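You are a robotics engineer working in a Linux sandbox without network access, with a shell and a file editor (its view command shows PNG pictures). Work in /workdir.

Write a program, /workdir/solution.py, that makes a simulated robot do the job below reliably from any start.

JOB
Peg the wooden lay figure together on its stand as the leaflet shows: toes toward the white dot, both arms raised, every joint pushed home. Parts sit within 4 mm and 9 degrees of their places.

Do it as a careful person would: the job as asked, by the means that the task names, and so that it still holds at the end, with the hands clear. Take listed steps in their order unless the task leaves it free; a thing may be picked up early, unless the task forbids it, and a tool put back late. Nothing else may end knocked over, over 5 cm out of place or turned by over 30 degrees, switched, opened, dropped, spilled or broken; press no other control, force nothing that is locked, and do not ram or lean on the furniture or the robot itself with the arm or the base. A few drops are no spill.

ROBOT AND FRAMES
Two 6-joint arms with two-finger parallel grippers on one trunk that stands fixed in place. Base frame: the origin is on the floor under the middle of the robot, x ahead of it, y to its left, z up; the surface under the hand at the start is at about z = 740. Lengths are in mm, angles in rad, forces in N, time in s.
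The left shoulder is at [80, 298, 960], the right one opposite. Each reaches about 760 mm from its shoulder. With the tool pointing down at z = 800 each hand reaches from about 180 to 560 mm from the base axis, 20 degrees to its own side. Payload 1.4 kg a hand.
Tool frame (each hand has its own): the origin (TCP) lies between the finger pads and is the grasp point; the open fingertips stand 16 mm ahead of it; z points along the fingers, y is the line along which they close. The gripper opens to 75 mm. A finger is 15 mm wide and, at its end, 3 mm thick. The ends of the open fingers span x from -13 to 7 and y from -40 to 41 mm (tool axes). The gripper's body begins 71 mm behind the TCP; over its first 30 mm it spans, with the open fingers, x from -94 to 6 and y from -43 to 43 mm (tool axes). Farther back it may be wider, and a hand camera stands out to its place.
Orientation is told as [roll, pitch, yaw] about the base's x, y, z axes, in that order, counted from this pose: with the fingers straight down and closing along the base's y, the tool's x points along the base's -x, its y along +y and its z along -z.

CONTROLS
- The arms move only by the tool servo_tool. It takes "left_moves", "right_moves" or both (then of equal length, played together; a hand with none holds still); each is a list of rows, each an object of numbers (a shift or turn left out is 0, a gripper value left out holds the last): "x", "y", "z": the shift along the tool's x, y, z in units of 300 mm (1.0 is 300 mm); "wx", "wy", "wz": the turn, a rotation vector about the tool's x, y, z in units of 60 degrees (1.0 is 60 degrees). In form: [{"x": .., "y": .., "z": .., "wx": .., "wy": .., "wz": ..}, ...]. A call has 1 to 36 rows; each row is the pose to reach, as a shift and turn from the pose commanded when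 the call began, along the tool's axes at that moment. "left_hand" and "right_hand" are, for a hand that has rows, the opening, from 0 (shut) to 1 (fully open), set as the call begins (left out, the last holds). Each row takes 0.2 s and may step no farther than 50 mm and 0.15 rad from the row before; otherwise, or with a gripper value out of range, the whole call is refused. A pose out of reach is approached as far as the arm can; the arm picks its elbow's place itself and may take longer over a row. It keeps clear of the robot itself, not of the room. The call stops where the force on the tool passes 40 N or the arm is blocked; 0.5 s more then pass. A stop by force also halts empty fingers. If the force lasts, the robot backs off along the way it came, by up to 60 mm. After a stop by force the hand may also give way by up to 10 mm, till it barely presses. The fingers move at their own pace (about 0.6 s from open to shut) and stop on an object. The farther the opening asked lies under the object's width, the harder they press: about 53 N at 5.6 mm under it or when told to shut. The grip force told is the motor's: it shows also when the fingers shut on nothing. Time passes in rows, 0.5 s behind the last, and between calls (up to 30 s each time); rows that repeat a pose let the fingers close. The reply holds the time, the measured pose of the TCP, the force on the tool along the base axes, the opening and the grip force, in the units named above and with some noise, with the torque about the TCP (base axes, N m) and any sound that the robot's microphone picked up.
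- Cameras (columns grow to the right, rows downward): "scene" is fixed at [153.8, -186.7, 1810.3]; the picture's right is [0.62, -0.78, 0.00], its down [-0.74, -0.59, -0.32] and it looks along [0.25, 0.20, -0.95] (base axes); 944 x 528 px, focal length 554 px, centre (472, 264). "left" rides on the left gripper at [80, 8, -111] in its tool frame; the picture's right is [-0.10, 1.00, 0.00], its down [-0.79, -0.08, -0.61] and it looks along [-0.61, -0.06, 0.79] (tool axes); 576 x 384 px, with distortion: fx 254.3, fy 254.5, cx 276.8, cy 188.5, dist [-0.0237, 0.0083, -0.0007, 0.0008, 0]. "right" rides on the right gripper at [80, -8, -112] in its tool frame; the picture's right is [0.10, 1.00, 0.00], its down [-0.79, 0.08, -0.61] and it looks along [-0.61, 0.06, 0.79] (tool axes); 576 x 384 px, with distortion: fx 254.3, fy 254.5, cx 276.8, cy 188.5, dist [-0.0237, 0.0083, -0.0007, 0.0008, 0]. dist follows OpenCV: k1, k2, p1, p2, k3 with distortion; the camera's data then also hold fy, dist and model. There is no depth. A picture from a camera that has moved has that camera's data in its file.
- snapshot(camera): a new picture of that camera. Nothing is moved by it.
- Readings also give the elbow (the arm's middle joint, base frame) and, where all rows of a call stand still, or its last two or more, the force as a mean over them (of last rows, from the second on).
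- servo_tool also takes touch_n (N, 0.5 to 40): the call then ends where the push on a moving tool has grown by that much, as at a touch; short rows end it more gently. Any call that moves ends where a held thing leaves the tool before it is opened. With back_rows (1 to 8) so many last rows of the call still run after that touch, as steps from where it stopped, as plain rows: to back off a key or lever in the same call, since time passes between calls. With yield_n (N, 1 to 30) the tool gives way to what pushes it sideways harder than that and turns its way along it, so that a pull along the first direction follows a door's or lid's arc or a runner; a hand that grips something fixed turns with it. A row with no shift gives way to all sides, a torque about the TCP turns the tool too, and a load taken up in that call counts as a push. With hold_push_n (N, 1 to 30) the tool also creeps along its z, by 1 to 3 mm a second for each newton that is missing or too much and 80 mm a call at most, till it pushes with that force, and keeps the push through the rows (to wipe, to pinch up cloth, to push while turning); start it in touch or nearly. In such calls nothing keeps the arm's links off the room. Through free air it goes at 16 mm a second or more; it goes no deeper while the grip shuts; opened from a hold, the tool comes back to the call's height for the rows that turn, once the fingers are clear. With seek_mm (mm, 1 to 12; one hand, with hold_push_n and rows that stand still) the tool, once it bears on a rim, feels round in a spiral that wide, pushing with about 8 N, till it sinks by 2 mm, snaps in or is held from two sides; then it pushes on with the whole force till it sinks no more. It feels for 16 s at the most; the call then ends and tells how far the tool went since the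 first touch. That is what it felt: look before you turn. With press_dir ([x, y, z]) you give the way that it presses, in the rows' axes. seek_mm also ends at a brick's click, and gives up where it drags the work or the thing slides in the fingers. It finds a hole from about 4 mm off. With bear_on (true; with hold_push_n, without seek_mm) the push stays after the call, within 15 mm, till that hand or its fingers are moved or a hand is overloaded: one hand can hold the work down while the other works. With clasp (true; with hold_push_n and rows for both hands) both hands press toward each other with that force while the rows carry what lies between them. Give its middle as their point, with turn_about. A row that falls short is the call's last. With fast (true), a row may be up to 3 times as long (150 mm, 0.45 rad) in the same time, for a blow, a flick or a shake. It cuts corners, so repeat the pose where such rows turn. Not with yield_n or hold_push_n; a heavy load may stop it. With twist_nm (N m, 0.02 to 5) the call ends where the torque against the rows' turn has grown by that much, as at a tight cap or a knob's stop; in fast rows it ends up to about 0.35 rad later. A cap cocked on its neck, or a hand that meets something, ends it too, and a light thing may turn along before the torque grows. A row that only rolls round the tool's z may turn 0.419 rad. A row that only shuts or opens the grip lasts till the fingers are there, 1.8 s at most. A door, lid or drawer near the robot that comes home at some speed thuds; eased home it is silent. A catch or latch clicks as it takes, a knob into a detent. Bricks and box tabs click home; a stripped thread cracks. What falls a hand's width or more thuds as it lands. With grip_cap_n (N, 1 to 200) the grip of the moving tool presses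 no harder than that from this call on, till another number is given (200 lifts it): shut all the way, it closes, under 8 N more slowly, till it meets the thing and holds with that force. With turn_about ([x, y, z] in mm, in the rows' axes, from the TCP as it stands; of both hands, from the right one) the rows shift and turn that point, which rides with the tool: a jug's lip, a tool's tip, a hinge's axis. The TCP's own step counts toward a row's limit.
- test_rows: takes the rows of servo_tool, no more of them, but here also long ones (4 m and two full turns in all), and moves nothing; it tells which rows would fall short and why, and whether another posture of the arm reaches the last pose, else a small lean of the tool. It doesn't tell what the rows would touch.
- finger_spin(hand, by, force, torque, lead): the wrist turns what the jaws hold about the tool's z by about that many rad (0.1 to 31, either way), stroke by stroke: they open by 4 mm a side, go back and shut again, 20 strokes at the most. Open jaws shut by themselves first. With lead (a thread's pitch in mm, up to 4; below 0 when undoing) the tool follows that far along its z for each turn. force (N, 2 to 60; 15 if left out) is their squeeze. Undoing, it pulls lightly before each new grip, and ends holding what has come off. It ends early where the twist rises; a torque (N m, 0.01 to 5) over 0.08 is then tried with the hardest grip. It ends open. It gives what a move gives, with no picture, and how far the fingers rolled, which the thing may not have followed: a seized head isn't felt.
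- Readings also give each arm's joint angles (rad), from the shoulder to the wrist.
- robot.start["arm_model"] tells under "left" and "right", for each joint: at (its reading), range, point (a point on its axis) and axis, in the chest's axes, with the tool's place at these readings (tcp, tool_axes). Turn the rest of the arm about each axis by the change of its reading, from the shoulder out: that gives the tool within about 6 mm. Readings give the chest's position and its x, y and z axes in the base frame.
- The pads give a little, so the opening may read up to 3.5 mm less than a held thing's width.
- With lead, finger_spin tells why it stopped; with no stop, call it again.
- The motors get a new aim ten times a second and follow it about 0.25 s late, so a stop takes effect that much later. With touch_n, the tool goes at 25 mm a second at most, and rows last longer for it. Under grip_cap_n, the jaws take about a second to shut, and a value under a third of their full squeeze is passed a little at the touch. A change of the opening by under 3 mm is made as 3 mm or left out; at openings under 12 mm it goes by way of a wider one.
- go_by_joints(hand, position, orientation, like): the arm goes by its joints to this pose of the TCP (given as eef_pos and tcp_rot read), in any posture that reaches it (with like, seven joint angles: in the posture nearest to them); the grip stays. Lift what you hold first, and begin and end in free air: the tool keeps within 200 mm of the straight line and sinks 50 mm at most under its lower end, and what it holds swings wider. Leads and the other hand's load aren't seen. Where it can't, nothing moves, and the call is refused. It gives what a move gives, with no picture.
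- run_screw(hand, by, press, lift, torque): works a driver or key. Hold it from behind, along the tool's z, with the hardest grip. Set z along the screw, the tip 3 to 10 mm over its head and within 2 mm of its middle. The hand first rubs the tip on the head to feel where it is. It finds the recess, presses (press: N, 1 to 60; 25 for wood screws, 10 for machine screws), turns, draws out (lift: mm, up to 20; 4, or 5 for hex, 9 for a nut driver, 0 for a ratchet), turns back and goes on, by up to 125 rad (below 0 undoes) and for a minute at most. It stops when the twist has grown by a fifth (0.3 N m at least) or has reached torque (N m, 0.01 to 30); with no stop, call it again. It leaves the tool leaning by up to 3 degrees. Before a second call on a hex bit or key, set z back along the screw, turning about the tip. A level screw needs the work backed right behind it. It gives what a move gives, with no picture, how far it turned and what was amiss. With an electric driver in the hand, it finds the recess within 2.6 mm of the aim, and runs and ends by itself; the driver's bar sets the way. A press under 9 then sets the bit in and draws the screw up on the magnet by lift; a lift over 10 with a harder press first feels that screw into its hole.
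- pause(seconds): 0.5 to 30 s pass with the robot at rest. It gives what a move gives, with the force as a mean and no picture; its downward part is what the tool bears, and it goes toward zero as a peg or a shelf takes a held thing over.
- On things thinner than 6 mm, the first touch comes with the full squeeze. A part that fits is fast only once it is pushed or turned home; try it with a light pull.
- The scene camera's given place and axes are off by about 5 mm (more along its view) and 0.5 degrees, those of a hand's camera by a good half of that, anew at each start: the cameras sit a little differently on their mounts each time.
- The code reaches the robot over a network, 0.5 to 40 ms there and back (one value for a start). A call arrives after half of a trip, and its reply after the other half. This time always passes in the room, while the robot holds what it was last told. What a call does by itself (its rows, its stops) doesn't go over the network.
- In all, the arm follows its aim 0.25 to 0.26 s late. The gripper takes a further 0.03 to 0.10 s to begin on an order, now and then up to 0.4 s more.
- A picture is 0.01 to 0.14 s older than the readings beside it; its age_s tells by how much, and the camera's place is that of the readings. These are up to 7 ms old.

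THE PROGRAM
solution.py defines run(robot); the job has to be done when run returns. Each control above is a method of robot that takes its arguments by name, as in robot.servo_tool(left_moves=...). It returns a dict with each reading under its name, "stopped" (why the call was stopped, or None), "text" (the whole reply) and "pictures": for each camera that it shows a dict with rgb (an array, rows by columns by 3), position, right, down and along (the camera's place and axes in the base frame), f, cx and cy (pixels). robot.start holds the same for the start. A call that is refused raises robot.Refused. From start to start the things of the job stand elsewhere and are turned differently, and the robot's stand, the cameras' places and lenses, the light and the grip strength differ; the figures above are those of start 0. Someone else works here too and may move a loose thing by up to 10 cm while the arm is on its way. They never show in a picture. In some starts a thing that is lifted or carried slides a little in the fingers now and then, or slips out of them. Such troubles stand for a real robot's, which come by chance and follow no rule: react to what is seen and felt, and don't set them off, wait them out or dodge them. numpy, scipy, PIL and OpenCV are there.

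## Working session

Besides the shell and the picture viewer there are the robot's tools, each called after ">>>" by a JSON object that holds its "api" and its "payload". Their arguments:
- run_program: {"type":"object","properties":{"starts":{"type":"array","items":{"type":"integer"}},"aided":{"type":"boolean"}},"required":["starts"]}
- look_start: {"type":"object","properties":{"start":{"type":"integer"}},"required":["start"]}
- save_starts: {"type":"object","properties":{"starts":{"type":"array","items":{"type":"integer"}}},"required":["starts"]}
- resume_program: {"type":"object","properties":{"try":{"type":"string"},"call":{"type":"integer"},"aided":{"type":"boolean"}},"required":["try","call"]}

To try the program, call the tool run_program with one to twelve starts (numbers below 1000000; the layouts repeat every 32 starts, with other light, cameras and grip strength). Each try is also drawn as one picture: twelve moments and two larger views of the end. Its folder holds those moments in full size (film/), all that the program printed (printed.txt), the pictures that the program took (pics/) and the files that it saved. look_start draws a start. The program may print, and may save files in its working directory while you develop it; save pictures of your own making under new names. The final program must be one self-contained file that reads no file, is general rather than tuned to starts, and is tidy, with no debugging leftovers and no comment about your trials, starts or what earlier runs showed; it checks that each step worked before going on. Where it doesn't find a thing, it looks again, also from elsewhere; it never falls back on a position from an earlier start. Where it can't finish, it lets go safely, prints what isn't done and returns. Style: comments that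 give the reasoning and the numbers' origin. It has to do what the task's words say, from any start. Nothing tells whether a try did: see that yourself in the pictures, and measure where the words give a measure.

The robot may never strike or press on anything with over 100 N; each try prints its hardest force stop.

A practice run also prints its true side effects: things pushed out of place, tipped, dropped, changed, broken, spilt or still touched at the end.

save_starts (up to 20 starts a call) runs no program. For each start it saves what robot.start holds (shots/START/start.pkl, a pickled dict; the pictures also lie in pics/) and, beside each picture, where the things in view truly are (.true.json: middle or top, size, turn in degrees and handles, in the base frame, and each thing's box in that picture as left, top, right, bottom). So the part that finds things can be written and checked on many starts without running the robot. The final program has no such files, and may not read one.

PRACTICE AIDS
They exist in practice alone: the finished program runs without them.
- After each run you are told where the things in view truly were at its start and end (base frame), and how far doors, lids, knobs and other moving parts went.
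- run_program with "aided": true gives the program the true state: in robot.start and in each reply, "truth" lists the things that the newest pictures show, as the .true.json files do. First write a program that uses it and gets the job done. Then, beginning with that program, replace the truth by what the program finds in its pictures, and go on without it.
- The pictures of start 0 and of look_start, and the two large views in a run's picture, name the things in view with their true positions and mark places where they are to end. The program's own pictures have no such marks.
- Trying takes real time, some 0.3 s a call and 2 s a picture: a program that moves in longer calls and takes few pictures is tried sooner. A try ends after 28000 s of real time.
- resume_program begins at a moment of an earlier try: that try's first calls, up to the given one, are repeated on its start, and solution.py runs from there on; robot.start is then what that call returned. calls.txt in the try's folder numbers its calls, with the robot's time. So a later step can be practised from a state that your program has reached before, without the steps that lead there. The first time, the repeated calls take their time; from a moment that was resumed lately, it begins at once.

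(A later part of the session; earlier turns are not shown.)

View /workdir/v/s1.png

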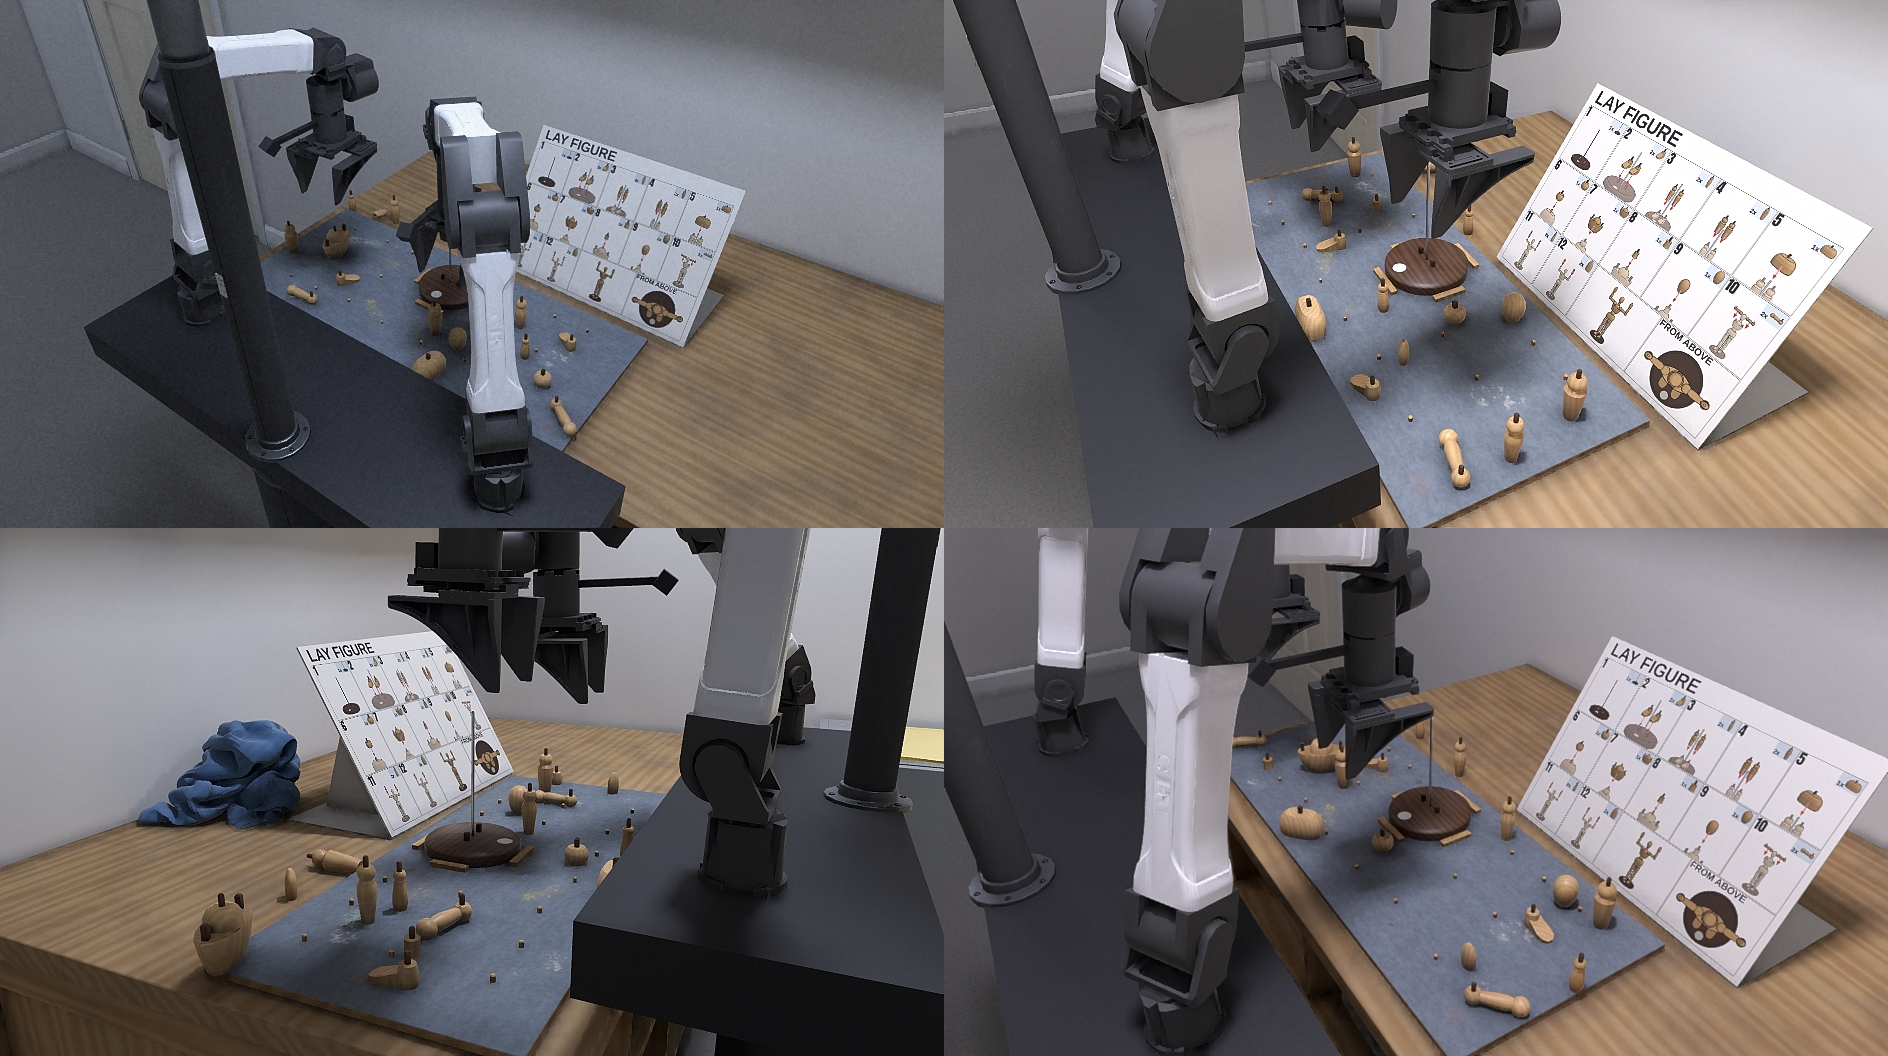

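```bash
cd /workdir; cat > solution.py <<'E'
import numpy as np, pickle, time
from scipy.spatial.transform import Rotation as Rot
R0=np.diag([-1.,1,-1])
def pose(r,h):
    return np.array(r[h+'_eef_pos'],float), Rot.from_euler('xyz',r[h+'_tcp_rot']).as_matrix()@R0
def run(robot):
    r=robot.start
    print(dir(robot))
    print(r.keys())
    print(r.get('truth'))
    h='left'
    p,R=pose(r,h)
    log=[]
    def go(p1,R1,**kw):
        nonlocal p,R
        d=R.T@(p1-p); w=Rot.from_matrix(R.T@R1).as_rotvec()
        n=int(max(1,np.ceil(np.linalg.norm(d)/30),np.ceil(np.linalg.norm(w)/0.12)))
        rows=[dict(zip(['x','y','z','wx','wy','wz'],map(float,np.r_[d/300,w/np.radians(60)]*(i+1)/n))) for i in range(n)]
        t=time.time()
        r=robot.servo_tool(**{h+'_moves':rows},**kw)
        p,R=np.array(p1,float),R1
        q,Q=pose(r,h)
        print('cmd',p1,'err',q-p,np.degrees(Rot.from_matrix(Q@R.T).as_rotvec()),time.time()-t, list(r['pictures']))
        print(r['text'])
        return r
    def snap(c):
        t=time.time()
        r=robot.snapshot(camera=c); log.append(r); print(r['text'],r.get('truth'),time.time()-t, list(r['pictures']))
    def ori(yaw,pitch=0): return Rot.from_euler('xyz',[0,pitch,yaw]).as_matrix()@R0
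    go(np.array([340,260,860.]),ori(0)); snap('left')
    go(np.array([376,272,820.]),ori(0)); snap('left')
    go(np.array([376,272,900.]),ori(0))
    go(np.array([430,130,900.]),ori(0)); snap('left')
    go(np.array([440,110,820.]),ori(-0.6)); snap('left')
    go(np.array([430,130,900.]),ori(0))
    go(np.array([340,440,860.]),ori(0)); snap('left')
    go(np.array([500,360,860.]),ori(0)); snap('left')
    snap('scene')
    pickle.dump(log,open('log.pkl','wb'))
E
```

```text
(no output)
```

>>> {"api": "run_program", "payload": {"starts": [0], "aided": true}}

```text
start 0: the program ran to its end; ended at 14 s after 15 calls; force stops 1, the hardest at 50 N; side effects: none; picture: runs/002_start0/film.png
truly, at the start (base frame, mm): figure foot middle [470.0, 405.0, 767.0], turned -90.0 degrees; figure foot middle [410.0, 1.0, 767.0], turned 33.0 degrees; figure shin middle [635.0, 268.0, 777.0], turned 5.0 degrees; figure shin middle [350.0, 65.0, 788.0], turned -87.0 degrees; figure thigh middle [551.0, 342.0, 790.0], turned -38.0 degrees; figure thigh middle [331.0, -84.0, 790.0], turned 55.0 degrees; figure pelvis middle [301.0, 221.0, 775.0], turned 165.0 degrees; figure waist ball middle [500.0, -91.0, 768.0], turned -3.0 degrees; figure torso middle [339.0, 443.0, 786.0], turned -79.0 degrees; figure neck middle [575.0, 279.0, 765.0], turned -2.0 degrees; figure head middle [504.0, -266.0, 773.0], turned 149.0 degrees; figure arm middle [376.0, 272.0, 766.0], turned -177.0 degrees; figure arm middle [390.0, -234.0, 766.0], turned -118.0 degrees; figure forearm middle [396.0, 351.0, 779.0], turned -102.0 degrees; figure forearm middle [506.0, -161.0, 779.0], turned -2.0 degrees; figure hand middle [568.0, 407.0, 769.0], turned 62.0 degrees
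truly, at the end (base frame, mm): figure foot middle [470.0, 405.0, 767.0], turned -90.0 degrees; figure foot middle [410.0, 1.0, 767.0], turned 33.0 degrees; figure shin middle [635.0, 268.0, 777.0], turned 5.0 degrees; figure shin middle [350.0, 65.0, 788.0], turned -88.0 degrees; figure thigh middle [551.0, 342.0, 790.0], turned -38.0 degrees; figure thigh middle [331.0, -84.0, 790.0], turned 55.0 degrees; figure pelvis middle [301.0, 221.0, 775.0], turned 165.0 degrees; figure waist ball middle [500.0, -91.0, 768.0], turned -3.0 degrees; figure torso middle [339.0, 443.0, 786.0], turned -79.0 degrees; figure neck middle [575.0, 279.0, 765.0], turned -2.0 degrees; figure head middle [504.0, -266.0, 773.0], turned 149.0 degrees; figure arm middle [376.0, 272.0, 766.0], turned -177.0 degrees; figure arm middle [390.0, -234.0, 766.0], turned -118.0 degrees; figure forearm middle [396.0, 351.0, 779.0], turned -102.0 degrees; figure forearm middle [506.0, -161.0, 779.0], turned -2.0 degrees; figure hand middle [568.0, 407.0, 769.0], turned 62.0 degrees
ot_top_z': [751.0, 787.0]}, {'name': 'figure hand', 'centre': [542.0, -174.0, 769.0], 'size': [22.0, 14.0, 36.0], 'yaw': -57.0, 'tilt': 0, 'foot_top_z': [751.0, 787.0]}] 0.7503917217254639 ['left']
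taken [{'name': 'figure foot', 'centre': [470.0, 405.0, 767.0], 'size': [21.0, 48.0, 33.0], 'yaw': -90.0, 'tilt': 0, 'foot_top_z': [751.0, 784.0]}, {'name': 'figure foot', 'centre': [410.0, 1.0, 767.0], 'size': [21.0, 48.0, 33.0], 'yaw': 33.0, 'tilt': 0, 'foot_top_z': [751.0, 784.0]}, {'name': 'figure shin', 'centre': [635.0, 268.0, 777.0], 'size': [22.0, 22.0, 74.0], 'yaw': 5.0, 'tilt': 0, 'foot_top_z': [740.0, 814.0]}, {'name': 'figure shin', 'centre': [350.0, 65.0, 788.0], 'size': [22.0, 22.0, 74.0], 'yaw': -88.0, 'tilt': 0, 'foot_top_z': [751.0, 825.0]}, {'name': 'figure thigh', 'centre': [551.0, 342.0, 790.0], 'size': [26.0, 26.0, 78.0], 'yaw': -38.0, 'tilt': 0, 'foot_top_z': [751.0, 829.0]}, {'name': 'figure thigh', 'centre': [331.0, -84.0, 790.0], 'size': [26.0, 26.0, 78.0], 'yaw': 55.0, 'tilt': 0, 'foot_top_z': [751.0, 829.0]}, {'name': 'figure pelvis', 'centre': [301.0, 221.0, 775.0], 'size': [67.0, 36.0, 48.0], 'yaw': 165.0, 'tilt': 0, 'foot_top_z': [751.0, 799.0]}, {'name': 'figure waist ball', 'centre': [500.0, -91.0, 768.0], 'size': [31.0, 31.0, 34.0], 'yaw': -3.0, 'tilt': 0, 'foot_top_z': [751.0, 785.0]}, {'name': 'figure torso', 'centre': [339.0, 443.0, 786.0], 'size': [80.0, 40.0, 70.0], 'yaw': -79.0, 'tilt': 0, 'foot_top_z': [751.0, 821.0]}, {'name': 'figure neck', 'centre': [575.0, 279.0, 765.0], 'size': [18.0, 18.0, 29.0], 'yaw': -2.0, 'tilt': 0, 'foot_top_z': [751.0, 780.0]}, {'name': 'figure head', 'centre': [504.0, -266.0, 773.0], 'size': [33.0, 33.0, 44.0], 'yaw': 149.0, 'tilt': 0, 'foot_top_z': [751.0, 795.0]}, {'name': 'figure arm', 'centre': [376.0, 272.0, 766.0], 'size': [74.0, 22.0, 29.0], 'yaw': -177.0, 'tilt': 0, 'foot_top_z': [751.0, 780.0]}, {'name': 'figure arm', 'centre': [390.0, -234.0, 766.0], 'size': [74.0, 22.0, 29.0], 'yaw': -118.0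, 'tilt': 0, 'foot_top_z': [751.0, 780.0]}, {'name': 'figure forearm', 'centre': [396.0, 351.0, 779.0], 'size': [17.0, 17.0, 56.0], 'yaw': -102.0, 'tilt': 0, 'foot_top_z': [751.0, 807.0]}, {'name': 'figure forearm', 'centre': [506.0, -161.0, 779.0], 'size': [17.0, 17.0, 56.0], 'yaw': -2.0, 'tilt': 0, 'foot_top_z': [751.0, 807.0]}, {'name': 'figure hand', 'centre': [568.0, 407.0, 769.0], 'size': [22.0, 14.0, 36.0], 'yaw': 62.0, 'tilt': 0, 'foot_top_z': [751.0, 787.0]}] 1.0651402473449707 ['scene']
```

```bash
cd /workdir; ls runs/002_start0 runs/002_start0/*/; cat runs/002_start0/calls.txt; cut -c1-400 runs/002_start0/printed.txt | head -90
```

```text
runs/002_start0:
calls.txt
film
film.png
log.pkl
pics
printed.txt
solution.py

runs/002_start0/film/:
00_0s.png
01_0s.png
02_5s.png
03_5s.png
04_5s.png
05_12s.png
06_12s.png
07_14s.png
08_14s.png
09_14s.png
10_14s.png
11_14s.png

runs/002_start0/pics/:
000_left.json
000_left.png
000_right.json
000_right.png
000_scene.json
000_scene.png
002_left.json
002_left.png
004_left.json
004_left.png
008_left.json
008_left.png
010_left.json
010_left.png
014_left.json
014_left.png
016_left.json
016_left.png
017_scene.json
017_scene.png
1 1.6 s servo_tool
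2 1.6 s snapshot
3 2.5 s servo_tool
4 2.6 s snapshot
5 3.7 s servo_tool
6 5.5 s servo_tool
7 5.5 s snapshot
8 8.1 s servo_tool
9 8.1 s snapshot
10 9.7 s servo_tool
11 12.4 s servo_tool
12 12.4 s snapshot
13 14.2 s servo_tool
14 14.2 s snapshot
15 14.3 s snapshot
['Refused', '__class__', '__delattr__', '__dict__', '__dir__', '__doc__', '__eq__', '__firstlineno__', '__format__', '__ge__', '__getattr__', '__getattribute__', '__getstate__', '__gt__', '__hash__', '__init__', '__init_subclass__', '__le__', '__lt__', '__module__', '__ne__', '__new__', '__reduce__', '__reduce_ex__', '__repr__', '__setattr__', '__sizeof__', '__static_attributes__', '__str__', '__s
dict_keys(['stopped', 'text', 'clock', 'left_eef_pos', 'left_tcp_rot', 'left_force', 'left_torque', 'left_grip_width', 'left_finger_force', 'left_joint angles', 'left_elbow', 'right_eef_pos', 'right_tcp_rot', 'right_force', 'right_torque', 'right_grip_width', 'right_finger_force', 'right_joint angles', 'right_elbow', 'chest position', 'chest axes', 'truth', 'pictures', 'arm_model'])
[{'name': 'figure foot', 'centre': [470.0, 405.0, 767.0], 'size': [21.0, 48.0, 33.0], 'yaw': -90.0, 'tilt': 0, 'foot_top_z': [751.0, 784.0]}, {'name': 'figure foot', 'centre': [410.0, 1.0, 767.0], 'size': [21.0, 48.0, 33.0], 'yaw': 33.0, 'tilt': 0, 'foot_top_z': [751.0, 784.0]}, {'name': 'figure shin', 'centre': [635.0, 268.0, 777.0], 'size': [22.0, 22.0, 74.0], 'yaw': 5.0, 'tilt': 0, 'foot_top_z'
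cmd [340. 260. 860.] err [-4.2  0.3  2.7] [-0.39796896  0.68934668 -0.5132473 ] 1.3082537651062012 []
clock: 1.6
left_eef_pos: [335.8, 260.3, 862.7]
left_tcp_rot: [-0.007, 0.012, -0.009]
left_force: [-0.6, 1.2, 0.7]
left_torque: [-0.01, 0.02, -0.06]
left_grip_width: 75.0
left_finger_force: 0.1
left_joint angles: [0.12, 0.298, 0.0, 1.962, 0.892, 1.562, 0.112]
left_elbow: [157.0, 288.1, 1212.0]
right_eef_pos: [304.2, -378.6, 968.3]
right_tcp_rot: [-0.005, 0.011, -0.011]
right_force: [0.3, -0.8, 0.0]
right_torque: [0.02, 0.04, -0.01]
right_grip_width: 75.0
right_finger_force: 0.1
right_joint angles: [-0.264, 0.112, 0.0, 1.756, 1.285, 1.58, -0.253]
right_elbow: [107.8, -313.1, 1222.1]
left joints allow a turn about the tool's z of: [2.269, -1.92]
chest position: [-0.1, -0.0, 960.0]
chest axes: [[1.0, 0.0, 0.0], [0.0, 1.0, 0.0], [0.0, 0.0, 1.0]]
taken [{'name': 'figure foot', 'centre': [470.0, 405.0, 767.0], 'size': [21.0, 48.0, 33.0], 'yaw': -90.0, 'tilt': 0, 'foot_top_z': [751.0, 784.0]}, {'name': 'figure foot', 'centre': [410.0, 1.0, 767.0], 'size': [21.0, 48.0, 33.0], 'yaw': 33.0, 'tilt': 0, 'foot_top_z': [751.0, 784.0]}, {'name': 'figure shin', 'centre': [635.0, 268.0, 777.0], 'size': [22.0, 22.0, 74.0], 'yaw': 5.0, 'tilt': 0, 'foot_
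cmd [376. 272. 820.] err [-3.3 -2.   1.5] [-0.40364272  0.51365029  0.57475641] 0.7421479225158691 []
clock: 2.5
left_eef_pos: [372.7, 270.0, 821.5]
left_tcp_rot: [-0.007, 0.009, 0.01]
left_force: [-1.9, 0.3, -0.4]
left_torque: [-0.02, 0.02, 0.04]
left_grip_width: 75.0
left_finger_force: 0.1
left_joint angles: [0.079, 0.49, 0.0, 1.868, 0.791, 1.564, 0.089]
left_elbow: [203.8, 289.1, 1192.9]
right_eef_pos: [304.2, -378.6, 968.3]
right_tcp_rot: [-0.005, 0.011, -0.011]
right_force: [-0.1, 0.1, -0.3]
right_torque: [-0.01, 0.01, 0.0]
right_grip_width: 75.0
right_finger_force: 0.1
right_joint angles: [-0.264, 0.112, 0.0, 1.756, 1.285, 1.58, -0.253]
right_elbow: [107.8, -313.1, 1222.1]
left joints allow a turn about the tool's z of: [2.269, -2.094]
chest position: [-0.1, -0.0, 960.0]
chest axes: [[1.0, 0.0, 0.0], [0.0, 1.0, 0.0], [0.0, 0.0, 1.0]]
taken [{'name': 'figure foot', 'centre': [470.0, 405.0, 767.0], 'size': [21.0, 48.0, 33.0], 'yaw': -90.0, 'tilt': 0, 'foot_top_z': [751.0, 784.0]}, {'name': 'figure foot', 'centre': [410.0, 1.0, 767.0], 'size': [21.0, 48.0, 33.0], 'yaw': 33.0, 'tilt': 0, 'foot_top_z': [751.0, 784.0]}, {'name': 'figure shin', 'centre': [635.0, 268.0, 777.0], 'size': [22.0, 22.0, 74.0], 'yaw': 5.0, 'tilt': 0, 'foot_
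cmd [376. 272. 900.] err [ 4.4 -1.5 -3.7] [-0.51203635 -1.03311758  0.39641596] 0.8678109645843506 []
clock: 3.7
left_eef_pos: [380.4, 270.5, 896.3]
left_tcp_rot: [-0.009, -0.018, 0.007]
left_force: [0.2, -0.7, -0.6]
left_torque: [-0.04, -0.01, 0.03]
left_grip_width: 75.0
left_finger_force: 0.0
left_joint angles: [0.077, 0.38, 0.0, 1.703, 1.04, 1.564, 0.084]
left_elbow: [178.0, 291.0, 1205.1]
right_eef_pos: [304.2, -378.6, 968.3]
right_tcp_rot: [-0.005, 0.011, -0.011]
right_force: [-0.1, 0.2, 0.4]
right_torque: [-0.03, 0.0, 0.0]
right_grip_width: 75.0
right_finger_force: 0.0
right_joint angles: [-0.264, 0.112, 0.0, 1.756, 1.285, 1.58, -0.253]
right_elbow: [107.8, -313.1, 1222.1]
left joints allow a turn about the tool's z of: [2.269, -2.094]
chest position: [-0.1, -0.0, 960.0]
chest axes: [[1.0, 0.0, 0.0], [0.0, 1.0, 0.0], [0.0, 0.0, 1.0]]
cmd [430. 130. 900.] err [ 3.5 -2.1  0.7] [-0.98226058 -0.96570249 -0.98226058] 1.3218119144439697 []
clock: 5.5
left_eef_pos: [433.5, 127.9, 900.7]
left_tcp_rot: [-0.017, -0.017, -0.017]
left_force: [-3.4, 0.7, 0.5]
left_torque: [0.0, -0.04, -0.07]
left_grip_width: 75.0
left_finger_force: 0.1
left_joint angles: [0.389, 0.723, 0.0, 1.152, 1.243, 1.56, 0.372]
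left_elbow: [240.0, 226.0, 1157.9]
right_eef_pos: [304.2, -378.6, 968.3]
right_tcp_rot: [-0.005, 0.012, -0.011]
right_force: [-0.5, 0.1, -0.6]
right_torque: [-0.01, 0.03, 0.01]
right_grip_width: 75.0
right_finger_force: 0.1
right_joint angles: [-0.264, 0.112, 0.0, 1.756, 1.285, 1.58, -0.253]
right_elbow: [107.8, -313.1, 1222.1]
left joints allow a turn about the tool's z of: [2.443, -1.571]
chest position: [-0.1, -0.0, 960.0]
chest axes: [[1.0, 0.0, 0.0], [0.0, 1.0, 0.0], [0.0, 0.0, 1.0]]
taken [{'name': 'figure foot', 'centre': [470.0, 405.0, 767.0], 'size': [21.0, 48.0, 33.0], 'yaw': -90.0, 'tilt': 0, 'foot_top_z': [751.0, 784.0]}, {'name': 'figure foot', 'centre': [410.0, 1.0, 767.0], 'size': [21.0, 48.0, 33.0], 'yaw': 33.0, 'tilt': 0, 'foot_top_z': [751.0, 784.0]}, {'name': 'figure shin', 'centre': [635.0, 268.0, 777.0], 'size': [22.0, 22.0, 74.0], 'yaw': 5.0, 'tilt': 0, 'foot_
```

```bash
cd /workdir; grep -v -E "^(right_|chest|taken|left_elbow|left_grip|left_finger)" runs/002_start0/printed.txt | cut -c1-400 | tail -42; python3 -c "
import cv2, numpy as np
d='runs/002_start0/pics/'
a=[cv2.resize(cv2.imread(d+n+'_left.png'),None,fx=1.5,fy=1.5,interpolation=cv2.INTER_CUBIC) for n in ['002','004','008','010','014','016']]
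cv2.imwrite('v/a.png',np.vstack([np.hstack(a[:2]),np.hstack(a[2:4]),np.hstack(a[4:])]))
"
```

```text
left_tcp_rot: [-0.017, -0.017, -0.017]
left_force: [-3.4, 0.7, 0.5]
left_torque: [0.0, -0.04, -0.07]
left_joint angles: [0.389, 0.723, 0.0, 1.152, 1.243, 1.56, 0.372]
left joints allow a turn about the tool's z of: [2.443, -1.571]
cmd [440. 110. 820.] err [ 4.7 13.4 51.4] [ 0.58487918 -2.91857404 12.41092648] 7.185619115829468 []
clock: 8.1
left_eef_pos: [444.7, 123.4, 871.4]
left_tcp_rot: [0.033, -0.04, -0.384]
left_force: [1.5, 0.5, 1.9]
left_torque: [-0.2, -0.14, 0.01]
left_joint angles: [0.438, 0.791, 0.0, 1.148, 1.164, 1.606, 0.054]
left joints allow a turn about the tool's z of: [2.094, -2.094]
stops so far: 1, the hardest at 50 N
stopped in row 5 (left hand): the force on the tool passed its limit at 50 N (the readings are from after the stop); the commanded pose is now the measured one
cmd [430. 130. 900.] err [-1.3  8.8 44.5] [ 0.15605281 -2.92433939 10.59449338] 2.590759515762329 []
clock: 9.7
left_eef_pos: [428.7, 138.8, 944.5]
left_tcp_rot: [-0.002, -0.051, 0.185]
left_force: [1.2, -0.1, -1.9]
left_torque: [0.0, -0.02, -0.01]
left_joint angles: [0.365, 0.637, 0.0, 1.117, 1.344, 1.595, 0.55]
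left joints allow a turn about the tool's z of: [2.793, -1.396]
stops so far: 1, the hardest at 50 N
cmd [340. 440. 860.] err [-67.6 -19.3  42.8] [ 0.19171165 -1.59663783 13.69279493] 2.3155555725097656 []
clock: 12.4
left_eef_pos: [272.4, 420.7, 902.8]
left_tcp_rot: [0.0, -0.028, 0.239]
left_force: [2.2, 0.0, 0.7]
left_torque: [0.01, 0.03, 0.04]
left_joint angles: [-0.478, 0.08, 0.0, 2.051, 0.984, 1.564, -0.239]
left joints allow a turn about the tool's z of: [1.745, -2.443]
stops so far: 1, the hardest at 50 N
cmd [500. 360. 860.] err [-48.6  17.5  49.6] [-0.19459902 -3.82596823 11.37871288] 1.4494564533233643 []
clock: 14.2
left_eef_pos: [451.4, 377.5, 909.6]
left_tcp_rot: [-0.01, -0.066, 0.199]
left_force: [-3.4, -0.2, -0.1]
left_torque: [-0.03, 0.02, -0.06]
left_joint angles: [-0.201, 0.63, 0.0, 1.265, 1.18, 1.56, 0.0]
left joints allow a turn about the tool's z of: [2.094, -2.094]
stops so far: 1, the hardest at 50 N
```

View /workdir/v/a.png

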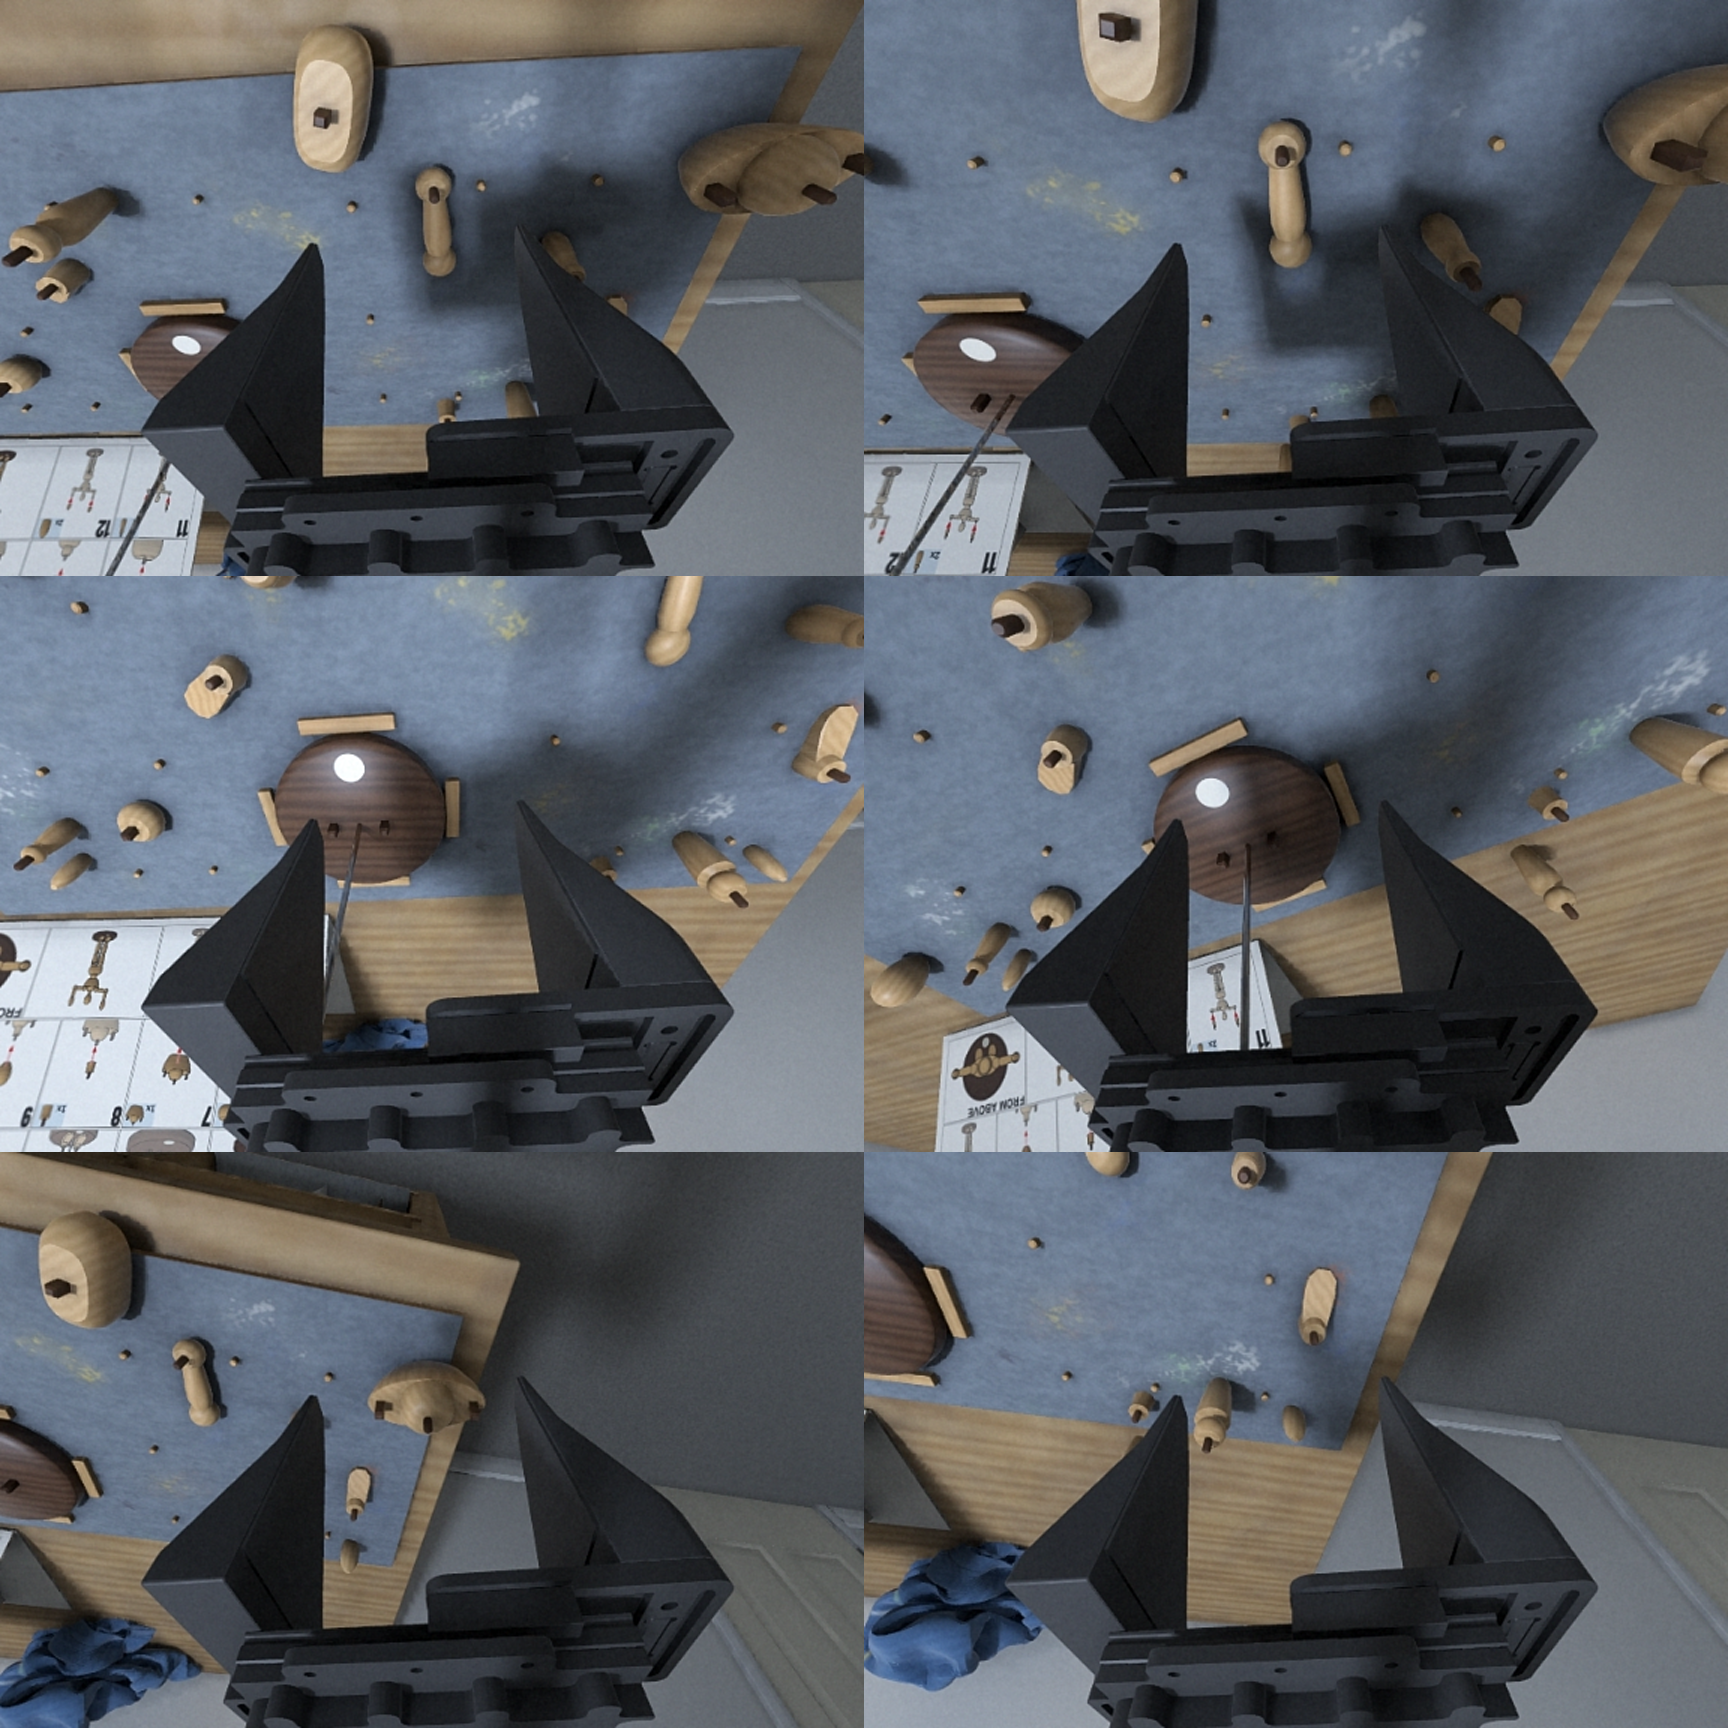

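```bash
cd /workdir; pip list 2>/dev/null | head -40; which gcc g++ cc; python3 --version; python3 -c "
import pickle, numpy as np
from scipy.spatial.transform import Rotation as Rot
np.set_printoptions(precision=4,suppress=True,linewidth=150)
L=pickle.load(open('runs/002_start0/log.pkl','rb'))
print(L[0].keys())
R0=np.diag([-1.,1,-1])
for s in range(0,16,2):
  r=pickle.load(open('shots/%d/start.pkl'%s,'rb'))
  for h in ['left','right']:
    p=np.array(r[h+'_eef_pos']);R=Rot.from_euler('xyz',r[h+'_tcp_rot']).as_matrix()@R0
    c=r['pictures'][h]
    m=r['arm_model'][h]
    P=np.array(m['point']);A=np.array(m['axis']);T=np.array(m['tool_axes']).T;tcp=np.array(m['tcp']);q=np.array(m['at'])
    # undo joints from wrist inwards
    for j in [6,5,4,3,1,0]:
        Q=Rot.from_rotvec(-A[j]/np.linalg.norm(A[j])*(q[j]-(np.pi/2 if j==5 else 0))).as_matrix()
        P[j+1:]=(P[j+1:]-P[j])@Q.T+P[j];A[j+1:]=A[j+1:]@Q.T;T=Q@T;tcp=Q@(tcp-P[j])+P[j]
    print(s,h,R.T@(c['position']-p),R.T@c['along'],R.T@c['right'],c['f'],c['fy'],c['cx'],c['cy'],c['dist'],c['rgb'].shape)
    if s in(0,): print(P,A,T,tcp,sep='\n')
    else: print('   ',tcp,P[0])
"
```

```text
Python 3.13.15
dict_keys(['stopped', 'text', 'taken', 'truth', 'pictures'])
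0 left [  79.7274    7.6912 -110.8651] [-0.61   -0.0618  0.79  ] [-0.0976  0.9952  0.0024] 254.3 254.5 276.8 188.5 [-0.0237  0.0083 -0.0007  0.0008  0.    ] (384, 576, 3)
[[ 60.     300.     -40.9   ]
 [ 80.0325 300.0235   0.    ]
 [ 80.0325 300.0235   0.    ]
 [ 79.9468 299.9677 264.0278]
 [ 19.9892 300.0027 509.0356]
 [-19.5983 299.9525 582.9994]
 [ 19.9708 300.0001 618.2391]]
[[ 0.      0.     -1.    ]
 [ 0.      1.      0.    ]
 [ 0.      0.      0.    ]
 [ 0.      1.      0.    ]
 [ 0.      1.      0.    ]
 [-1.      0.     -0.0001]
 [ 0.0001 -0.0001 -1.    ]]
[[ 1.     -0.     -0.0001]
 [-0.      1.      0.0001]
 [ 0.0001 -0.0001  1.    ]]
[ 63.9013 299.9828 749.2995]
0 right [  79.9487   -8.2224 -111.1876] [-0.6097  0.0587  0.7905] [0.0974 0.9952 0.0013] 254.3 254.5 276.8 188.5 [-0.0237  0.0083 -0.0007  0.0008  0.    ] (384, 576, 3)
[[  60.     -300.      -40.9   ]
 [  79.9882 -299.9892    0.    ]
 [  79.9882 -299.9892    0.    ]
 [  80.0475 -299.9224  264.0418]
 [  20.0879 -299.971   509.0328]
 [ -19.4222 -299.9441  583.0772]
 [  20.1576 -299.9809  618.3393]]
[[ 0.      0.      1.    ]
 [ 0.      1.      0.    ]
 [ 0.      0.      0.    ]
 [ 0.      1.      0.    ]
 [ 0.      1.      0.    ]
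 [ 1.     -0.     -0.0001]
 [ 0.0001 -0.0001  1.    ]]
[[ 1.      0.      0.0001]
 [-0.      1.     -0.0001]
 [-0.      0.0001  1.    ]]
[  64.1437 -299.9712  749.3228]
2 left [  79.7613    8.1889 -110.7828] [-0.6085 -0.0592  0.7913] [-0.0971  0.9952 -0.0002] 254.3 254.5 276.8 188.5 [-0.0237  0.0083 -0.0007  0.0008  0.    ] (384, 576, 3)
    [ 63.9013 300.0221 749.3706] [ 60.  300.  -40.9]
2 right [  79.7597   -7.5627 -111.0858] [-0.6083  0.0591  0.7916] [ 0.0965  0.9954 -0.    ] 254.3 254.5 276.8 188.5 [-0.0237  0.0083 -0.0007  0.0008  0.    ] (384, 576, 3)
    [  64.0095 -299.988   749.3343] [  60.  -300.   -40.9]
4 left [  80.8935    7.7746 -110.7981] [-0.6093 -0.0597  0.7907] [-0.0985  0.9952 -0.0007] 254.3 254.5 276.8 188.5 [-0.0237  0.0083 -0.0007  0.0008  0.    ] (384, 576, 3)
    [ 63.9631 299.9587 749.1872] [ 60.  300.  -40.9]
4 right [  80.3154   -7.8043 -111.1016] [-0.6094  0.059   0.7907] [0.0973 0.9953 0.0006] 254.3 254.5 276.8 188.5 [-0.0237  0.0083 -0.0007  0.0008  0.    ] (384, 576, 3)
    [  64.0704 -300.0332  749.2428] [  60.  -300.   -40.9]
6 left [  80.0117    7.7797 -110.4373] [-0.608  -0.0592  0.7917] [-0.0968  0.9953  0.    ] 254.3 254.5 276.8 188.5 [-0.0237  0.0083 -0.0007  0.0008  0.    ] (384, 576, 3)
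    [ 63.9604 299.9675 749.2999] [ 60.  300.  -40.9]
6 right [  80.1058   -7.6573 -111.331 ] [-0.6085  0.0605  0.7913] [ 0.0988  0.9951 -0.0002] 254.3 254.5 276.8 188.5 [-0.0237  0.0083 -0.0007  0.0008  0.    ] (384, 576, 3)
    [  64.0732 -299.9021  749.2529] [  60.  -300.   -40.9]
8 left [  79.822     8.2204 -110.6217] [-0.6103 -0.0593  0.7899] [-0.0964  0.9953  0.0002] 254.3 254.5 276.8 188.5 [-0.0237  0.0083 -0.0007  0.0008  0.    ] (384, 576, 3)
    [ 64.0305 299.9628 749.304 ] [ 60.  300.  -40.9]
8 right [  79.7799   -7.8848 -111.1982] [-0.6089  0.061   0.7909] [ 0.099   0.9951 -0.0007] 254.3 254.5 276.8 188.5 [-0.0237  0.0083 -0.0007  0.0008  0.    ] (384, 576, 3)
    [  64.0638 -299.9535  749.3151] [  60.  -300.   -40.9]
10 left [  80.2633    8.3746 -110.7942] [-0.6099 -0.0614  0.7901] [-0.0985  0.9952  0.0015] 254.3 254.5 276.8 188.5 [-0.0237  0.0083 -0.0007  0.0008  0.    ] (384, 576, 3)
    [ 64.1968 299.9567 749.2544] [ 60.  300.  -40.9]
10 right [  80.1392   -7.6655 -111.0036] [-0.6098  0.0586  0.7904] [0.096  0.9954 0.0003] 254.3 254.5 276.8 188.5 [-0.0237  0.0083 -0.0007  0.0008  0.    ] (384, 576, 3)
    [  63.878  -299.9806  749.3681] [  60.  -300.   -40.9]
12 left [  80.2033    7.6932 -111.2207] [-0.6078 -0.0581  0.792 ] [-0.0961  0.9953 -0.0007] 254.3 254.5 276.8 188.5 [-0.0237  0.0083 -0.0007  0.0008  0.    ] (384, 576, 3)
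    [ 64.0477 300.0441 749.325 ] [ 60.  300.  -40.9]
12 right [  80.0784   -7.8542 -111.3166] [-0.6083  0.0603  0.7915] [ 0.0977  0.9953 -0.0006] 254.3 254.5 276.8 188.5 [-0.0237  0.0083 -0.0007  0.0008  0.    ] (384, 576, 3)
    [  63.9722 -300.0017  749.2568] [  60.  -300.   -40.9]
14 left [  79.7755    8.2289 -111.0827] [-0.6079 -0.0586  0.7917] [-0.0968  0.9953 -0.0005] 254.3 254.5 276.8 188.5 [-0.0237  0.0083 -0.0007  0.0008  0.    ] (384, 576, 3)
    [ 64.0903 300.0033 749.4376] [ 60.  300.  -40.9]
14 right [  80.0056   -7.7882 -111.2594] [-0.6092  0.0598  0.7907] [ 0.0967  0.9953 -0.0007] 254.3 254.5 276.8 188.5 [-0.0237  0.0083 -0.0007  0.0008  0.    ] (384, 576, 3)
    [  63.9809 -300.0673  749.3343] [  60.  -300.   -40.9]which: no gcc in (/usr/local/sbin:/usr/local/bin:/usr/sbin:/usr/bin:/sbin:/bin)
which: no g++ in (/usr/local/sbin:/usr/local/bin:/usr/sbin:/usr/bin:/sbin:/bin)
which: no cc in (/usr/local/sbin:/usr/local/bin:/usr/sbin:/usr/bin:/sbin:/bin)
```

```bash
mkdir -p /workdir/dev; cd /workdir/dev; cat > kin.py <<'E'
import numpy as np
from scipy.spatial.transform import Rotation as Rot
DOWN=np.diag([-1.,1,-1])
SIDE={'left':1,'right':-1}
def rx(a): c,s=np.cos(a),np.sin(a); return np.array([[1,0,0],[0,c,-s],[0,s,c]])
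def ry(a): c,s=np.cos(a),np.sin(a); return np.array([[c,0,s],[0,1,0],[-s,0,c]])
def rz(a): c,s=np.cos(a),np.sin(a); return np.array([[c,-s,0],[s,c,0],[0,0,1]])
def T(R=np.eye(3),p=(0,0,0)):
    M=np.eye(4);M[:3,:3]=R;M[:3,3]=p;return M
def inv(M): return T(M[:3,:3].T,-M[:3,:3].T@M[:3,3])
def rv(R): return Rot.from_matrix(R[:3,:3]).as_rotvec()
def ex(w): return Rot.from_rotvec(w).as_matrix()
def qread(r,h):
    a=r[h+'_joint angles'];s=-SIDE[h]
    return np.array([s*a[0],a[1],a[3],a[4],s*(a[5]-np.pi/2),s*a[6]])
LO=np.array([-2.5,-1.536,0.035,-1.536,-1.536,-2.059]);HI=np.array([2.5,2.059,3.054,1.536,1.536,2.059])
def frames(h,q):
    F=[T(rz(q[0]),(60,300*SIDE[h],960))]
    for R,p in ((ry(q[1]),(20,0,0)),(ry(q[2]),(0,0,264)),(ry(q[3]),(-60,0,245)),(rx(q[4]),(0,0,74)),(rz(q[5]),(0,0,0)),(np.eye(3),(44,0,166.3))):
        F.append(F[-1]@T(R,p))
    return F
def fk(h,q): return frames(h,q)[-1]
def ik(h,M):
    R=M[:3,:3];W=M[:3,3]-R@[44,0,166.3]-[60,300*SIDE[h],960]
    q1=np.arctan2(W[1],W[0]);Rp=rz(-q1)@R;z=Rp[:,2]
    q5=-np.arcsin(np.clip(z[1],-1,1));pitch=np.arctan2(z[0],z[2])%(2*np.pi)
    r6=(ry(pitch)@rx(q5)).T@Rp;q6=np.arctan2(r6[1,0],r6[0,0])
    x=np.hypot(W[0],W[1])-20-74*np.sin(pitch);zz=W[2]-74*np.cos(pitch)
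    L1,L2,b=264,np.hypot(60,245),np.arctan2(60,245)
    c=(x*x+zz*zz-L1*L1-L2*L2)/(2*L1*L2)
    if abs(c)>1: return None
    e=np.arccos(c);q2=np.arctan2(x,zz)-np.arctan2(L2*np.sin(e),L1+L2*c);q3=e+b
    q=np.array([q1,q2,q3,pitch-q2-q3,q5,q6])
    return q if np.all(q>LO) and np.all(q<HI) else None
def tool(r,h): return T(Rot.from_euler('xyz',r[h+'_tcp_rot']).as_matrix()@DOWN,r[h+'_eef_pos'])
def campose(p):
    R=np.array([p['right'],p['down'],p['along']]).T
    u,_,v=np.linalg.svd(R);return T(u@v,p['position'])
def mount(h):
    s=SIDE[h];z=np.array([-0.6090,-0.0595*s,0.7910]);z/=np.linalg.norm(z);x=np.cross([0,0,1.],z)*-1;x/=np.linalg.norm(x)
    return T(np.array([x,np.cross(z,x),z]).T,(80,7.85*s,-111))
def ori(yaw,pitch=0,roll=0): return rz(yaw)@ry(-pitch)@DOWN@rz(roll)
E
cd /workdir; python3 -c "
import sys;sys.path.insert(0,'dev')
from kin import *
import pickle
np.set_printoptions(precision=4,suppress=True,linewidth=150)
for h in SIDE:
  E=[];F=[]
  for s in range(16):
    r=pickle.load(open('shots/%d/start.pkl'%s,'rb'))
    M=tool(r,h);q=qread(r,h)
    D=inv(mount(h))@inv(M)@campose(r['pictures'][h]);E.append(np.r_[D[:3,3],np.degrees(rv(D))])
    D=inv(M)@fk(h,q);F.append(np.r_[D[:3,3],np.degrees(rv(D)),ik(h,M)-q])
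  print(np.mean(E,0),np.std(E,0));print(np.mean(F,0),np.std(F,0),sep='\n')
print(ori(0,0.5))
"
```

```text
[-0.0065 -0.0737  0.0353 -0.0099 -0.0175  0.0031] [0.3161 0.29   0.2394 0.0658 0.0684 0.0606]
[-0.0349 -0.0644 -0.089   0.0012 -0.0174  0.0213  0.0003  0.0002  0.0002 -0.      0.0001 -0.0001]
[0.2346 0.1665 0.2207 0.0561 0.0597 0.0446 0.0007 0.0008 0.0011 0.0007 0.001  0.0004]
[ 0.0077  0.0666 -0.201  -0.0111 -0.0018 -0.0059] [0.1769 0.1834 0.1305 0.041  0.0556 0.05  ]
[-0.0174 -0.0786  0.0144  0.0145 -0.0122  0.0208  0.0003  0.0002 -0.0002  0.0001 -0.0004 -0.    ]
[0.2636 0.1982 0.2356 0.0446 0.0467 0.0447 0.0007 0.0008 0.0008 0.001  0.0008 0.0008]
[[-0.8776  0.      0.4794]
 [ 0.      1.      0.    ]
 [-0.4794  0.     -0.8776]]
```

```bash
cd /workdir; cat > dev/exp_base.py <<'E'
import pickle,time,cv2
LOG=[]
class Arm:
    def __init__(s,robot,h):
        s.r=robot;s.h=h;s.cmd=tool(robot.start,h);s.last=robot.start
    def rows(s,goals,step=40,turn=0.13):
        out=[];A=s.cmd
        for B in goals:
            d=B[:3,3]-A[:3,3];w=rv(A[:3,:3].T@B[:3,:3])
            n=int(max(1,np.ceil(np.linalg.norm(d)/step),np.ceil(np.linalg.norm(w)/turn)))
            for i in range(1,n+1):
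                out.append(T(A[:3,:3]@ex(w*i/n),A[:3,3]+d*i/n))
            A=B
        return out
    def play(s,poses,hand=None,**kw):
        while poses:
            now,poses=poses[:36],poses[36:]
            rows=[]
            for P in now:
                D=inv(s.cmd)@P
                rows.append(dict(zip(['x','y','z','wx','wy','wz'],map(float,np.r_[D[:3,3]/300,rv(D)/np.radians(60)]))))
            if hand is not None: kw[s.h+'_hand']=float(hand)
            t=time.time()
            r=s.r.servo_tool(**{s.h+'_moves':rows},**kw);s.last=r;s.cmd=now[-1]
            LOG.append(dict(kind='move',h=s.h,cmd=s.cmd,kw=kw,r={k:v for k,v in r.items() if k!='pictures'},real=time.time()-t))
            extra=[l for l in r['text'].split('\n') if not l.startswith(('clock','left','right','chest','stops so'))]
            if extra: print('   >>',extra)
            if 'commanded pose is now the measured' in r['text']: s.cmd=tool(r,s.h)
            if r['stopped']: print('STOP',r['stopped']); return r
        return r
    def go(s,*goals,hand=None,step=40,turn=0.13,**kw): return s.play(s.rows(goals,step,turn),hand,**kw)
    def now(s): return tool(s.last,s.h)
    def err(s,G):
        M=s.now();return np.r_[M[:3,3]-G[:3,3],np.degrees(rv(M[:3,:3]@G[:3,:3].T))]
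    def settle(s,G,n=4,gain=1.0,tol=0.6,verbose=False):
        for i in range(n):
            e=s.err(G)
            if verbose: print('   settle',np.round(e,2))
            if np.linalg.norm(e[:3])<tol and np.linalg.norm(e[3:])<0.5: break
            s.go(T(ex(-np.radians(e[3:])*gain)@s.cmd[:3,:3],s.cmd[:3,3]-gain*e[:3]))
        if verbose: print('   settled',np.round(s.err(G),2))
def snap(robot,c,tag=''):
    r=robot.snapshot(camera=c);p=r['pictures'][c]
    LOG.append(dict(kind='pic',c=c,p=p,tag=tag,truth=r.get('truth')));return p
def save(): pickle.dump(LOG,open('log.pkl','wb'))
E
cat > dev/e1.py <<'E'
def run(robot):
    t0=time.time();print('t0',t0)
    import os; print(os.getcwd(), os.path.exists('/workdir/dev'))
    LOG.append(dict(kind='start',r=robot.start))
    rng=np.random.default_rng(1)
    for h in SIDE:
        a=Arm(robot,h);s=SIDE[h];home=a.cmd.copy();n=0
        while n<22:
            p=np.array([rng.uniform(250,520),rng.uniform(60,430) if s>0 else rng.uniform(-330,0),rng.uniform(965,1080)])
            low=n%3==2
            if low:
                p[2]=rng.uniform(860,900);p[1]=rng.uniform(300,400) if s>0 else rng.uniform(-260,-120)
            az=np.arctan2(p[1]-300*s,p[0]-60)
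            G=T(ori(az+rng.uniform(-.5,.5),rng.uniform(-.2,.8),rng.uniform(-1,1)*(n%2)),p)
            q=ik(h,G)
            if q is None or q[2]<0.6: continue
            C=G@mount(h);c=C[:3,3]+C[:3,:3]@[0,-0.4,1]*(751-C[2,3])/(C[:3,:3]@[0,-0.4,1])[2]
            if not(280<c[0]<620 and -220<c[1]<380): continue
            up=lambda M:T(M[:3,:3],[M[0,3],M[1,3],max(M[2,3],965)])
            if ik(h,up(G)) is None: continue
            a.go(up(a.cmd),up(G),G);n+=1
            print(h,n,np.round(a.err(G),1))
            snap(robot,h)
            if n%4==0:
                a.settle(G,5,verbose=True);snap(robot,h,'settled')
        a.go(up(a.cmd),T(ori(s*.5),[250,s*450,1000]))
    snap(robot,'scene')
    save();print('t1',time.time())
E
cat dev/kin.py dev/exp_base.py dev/e1.py > solution.py
```

```text
(no output)
```

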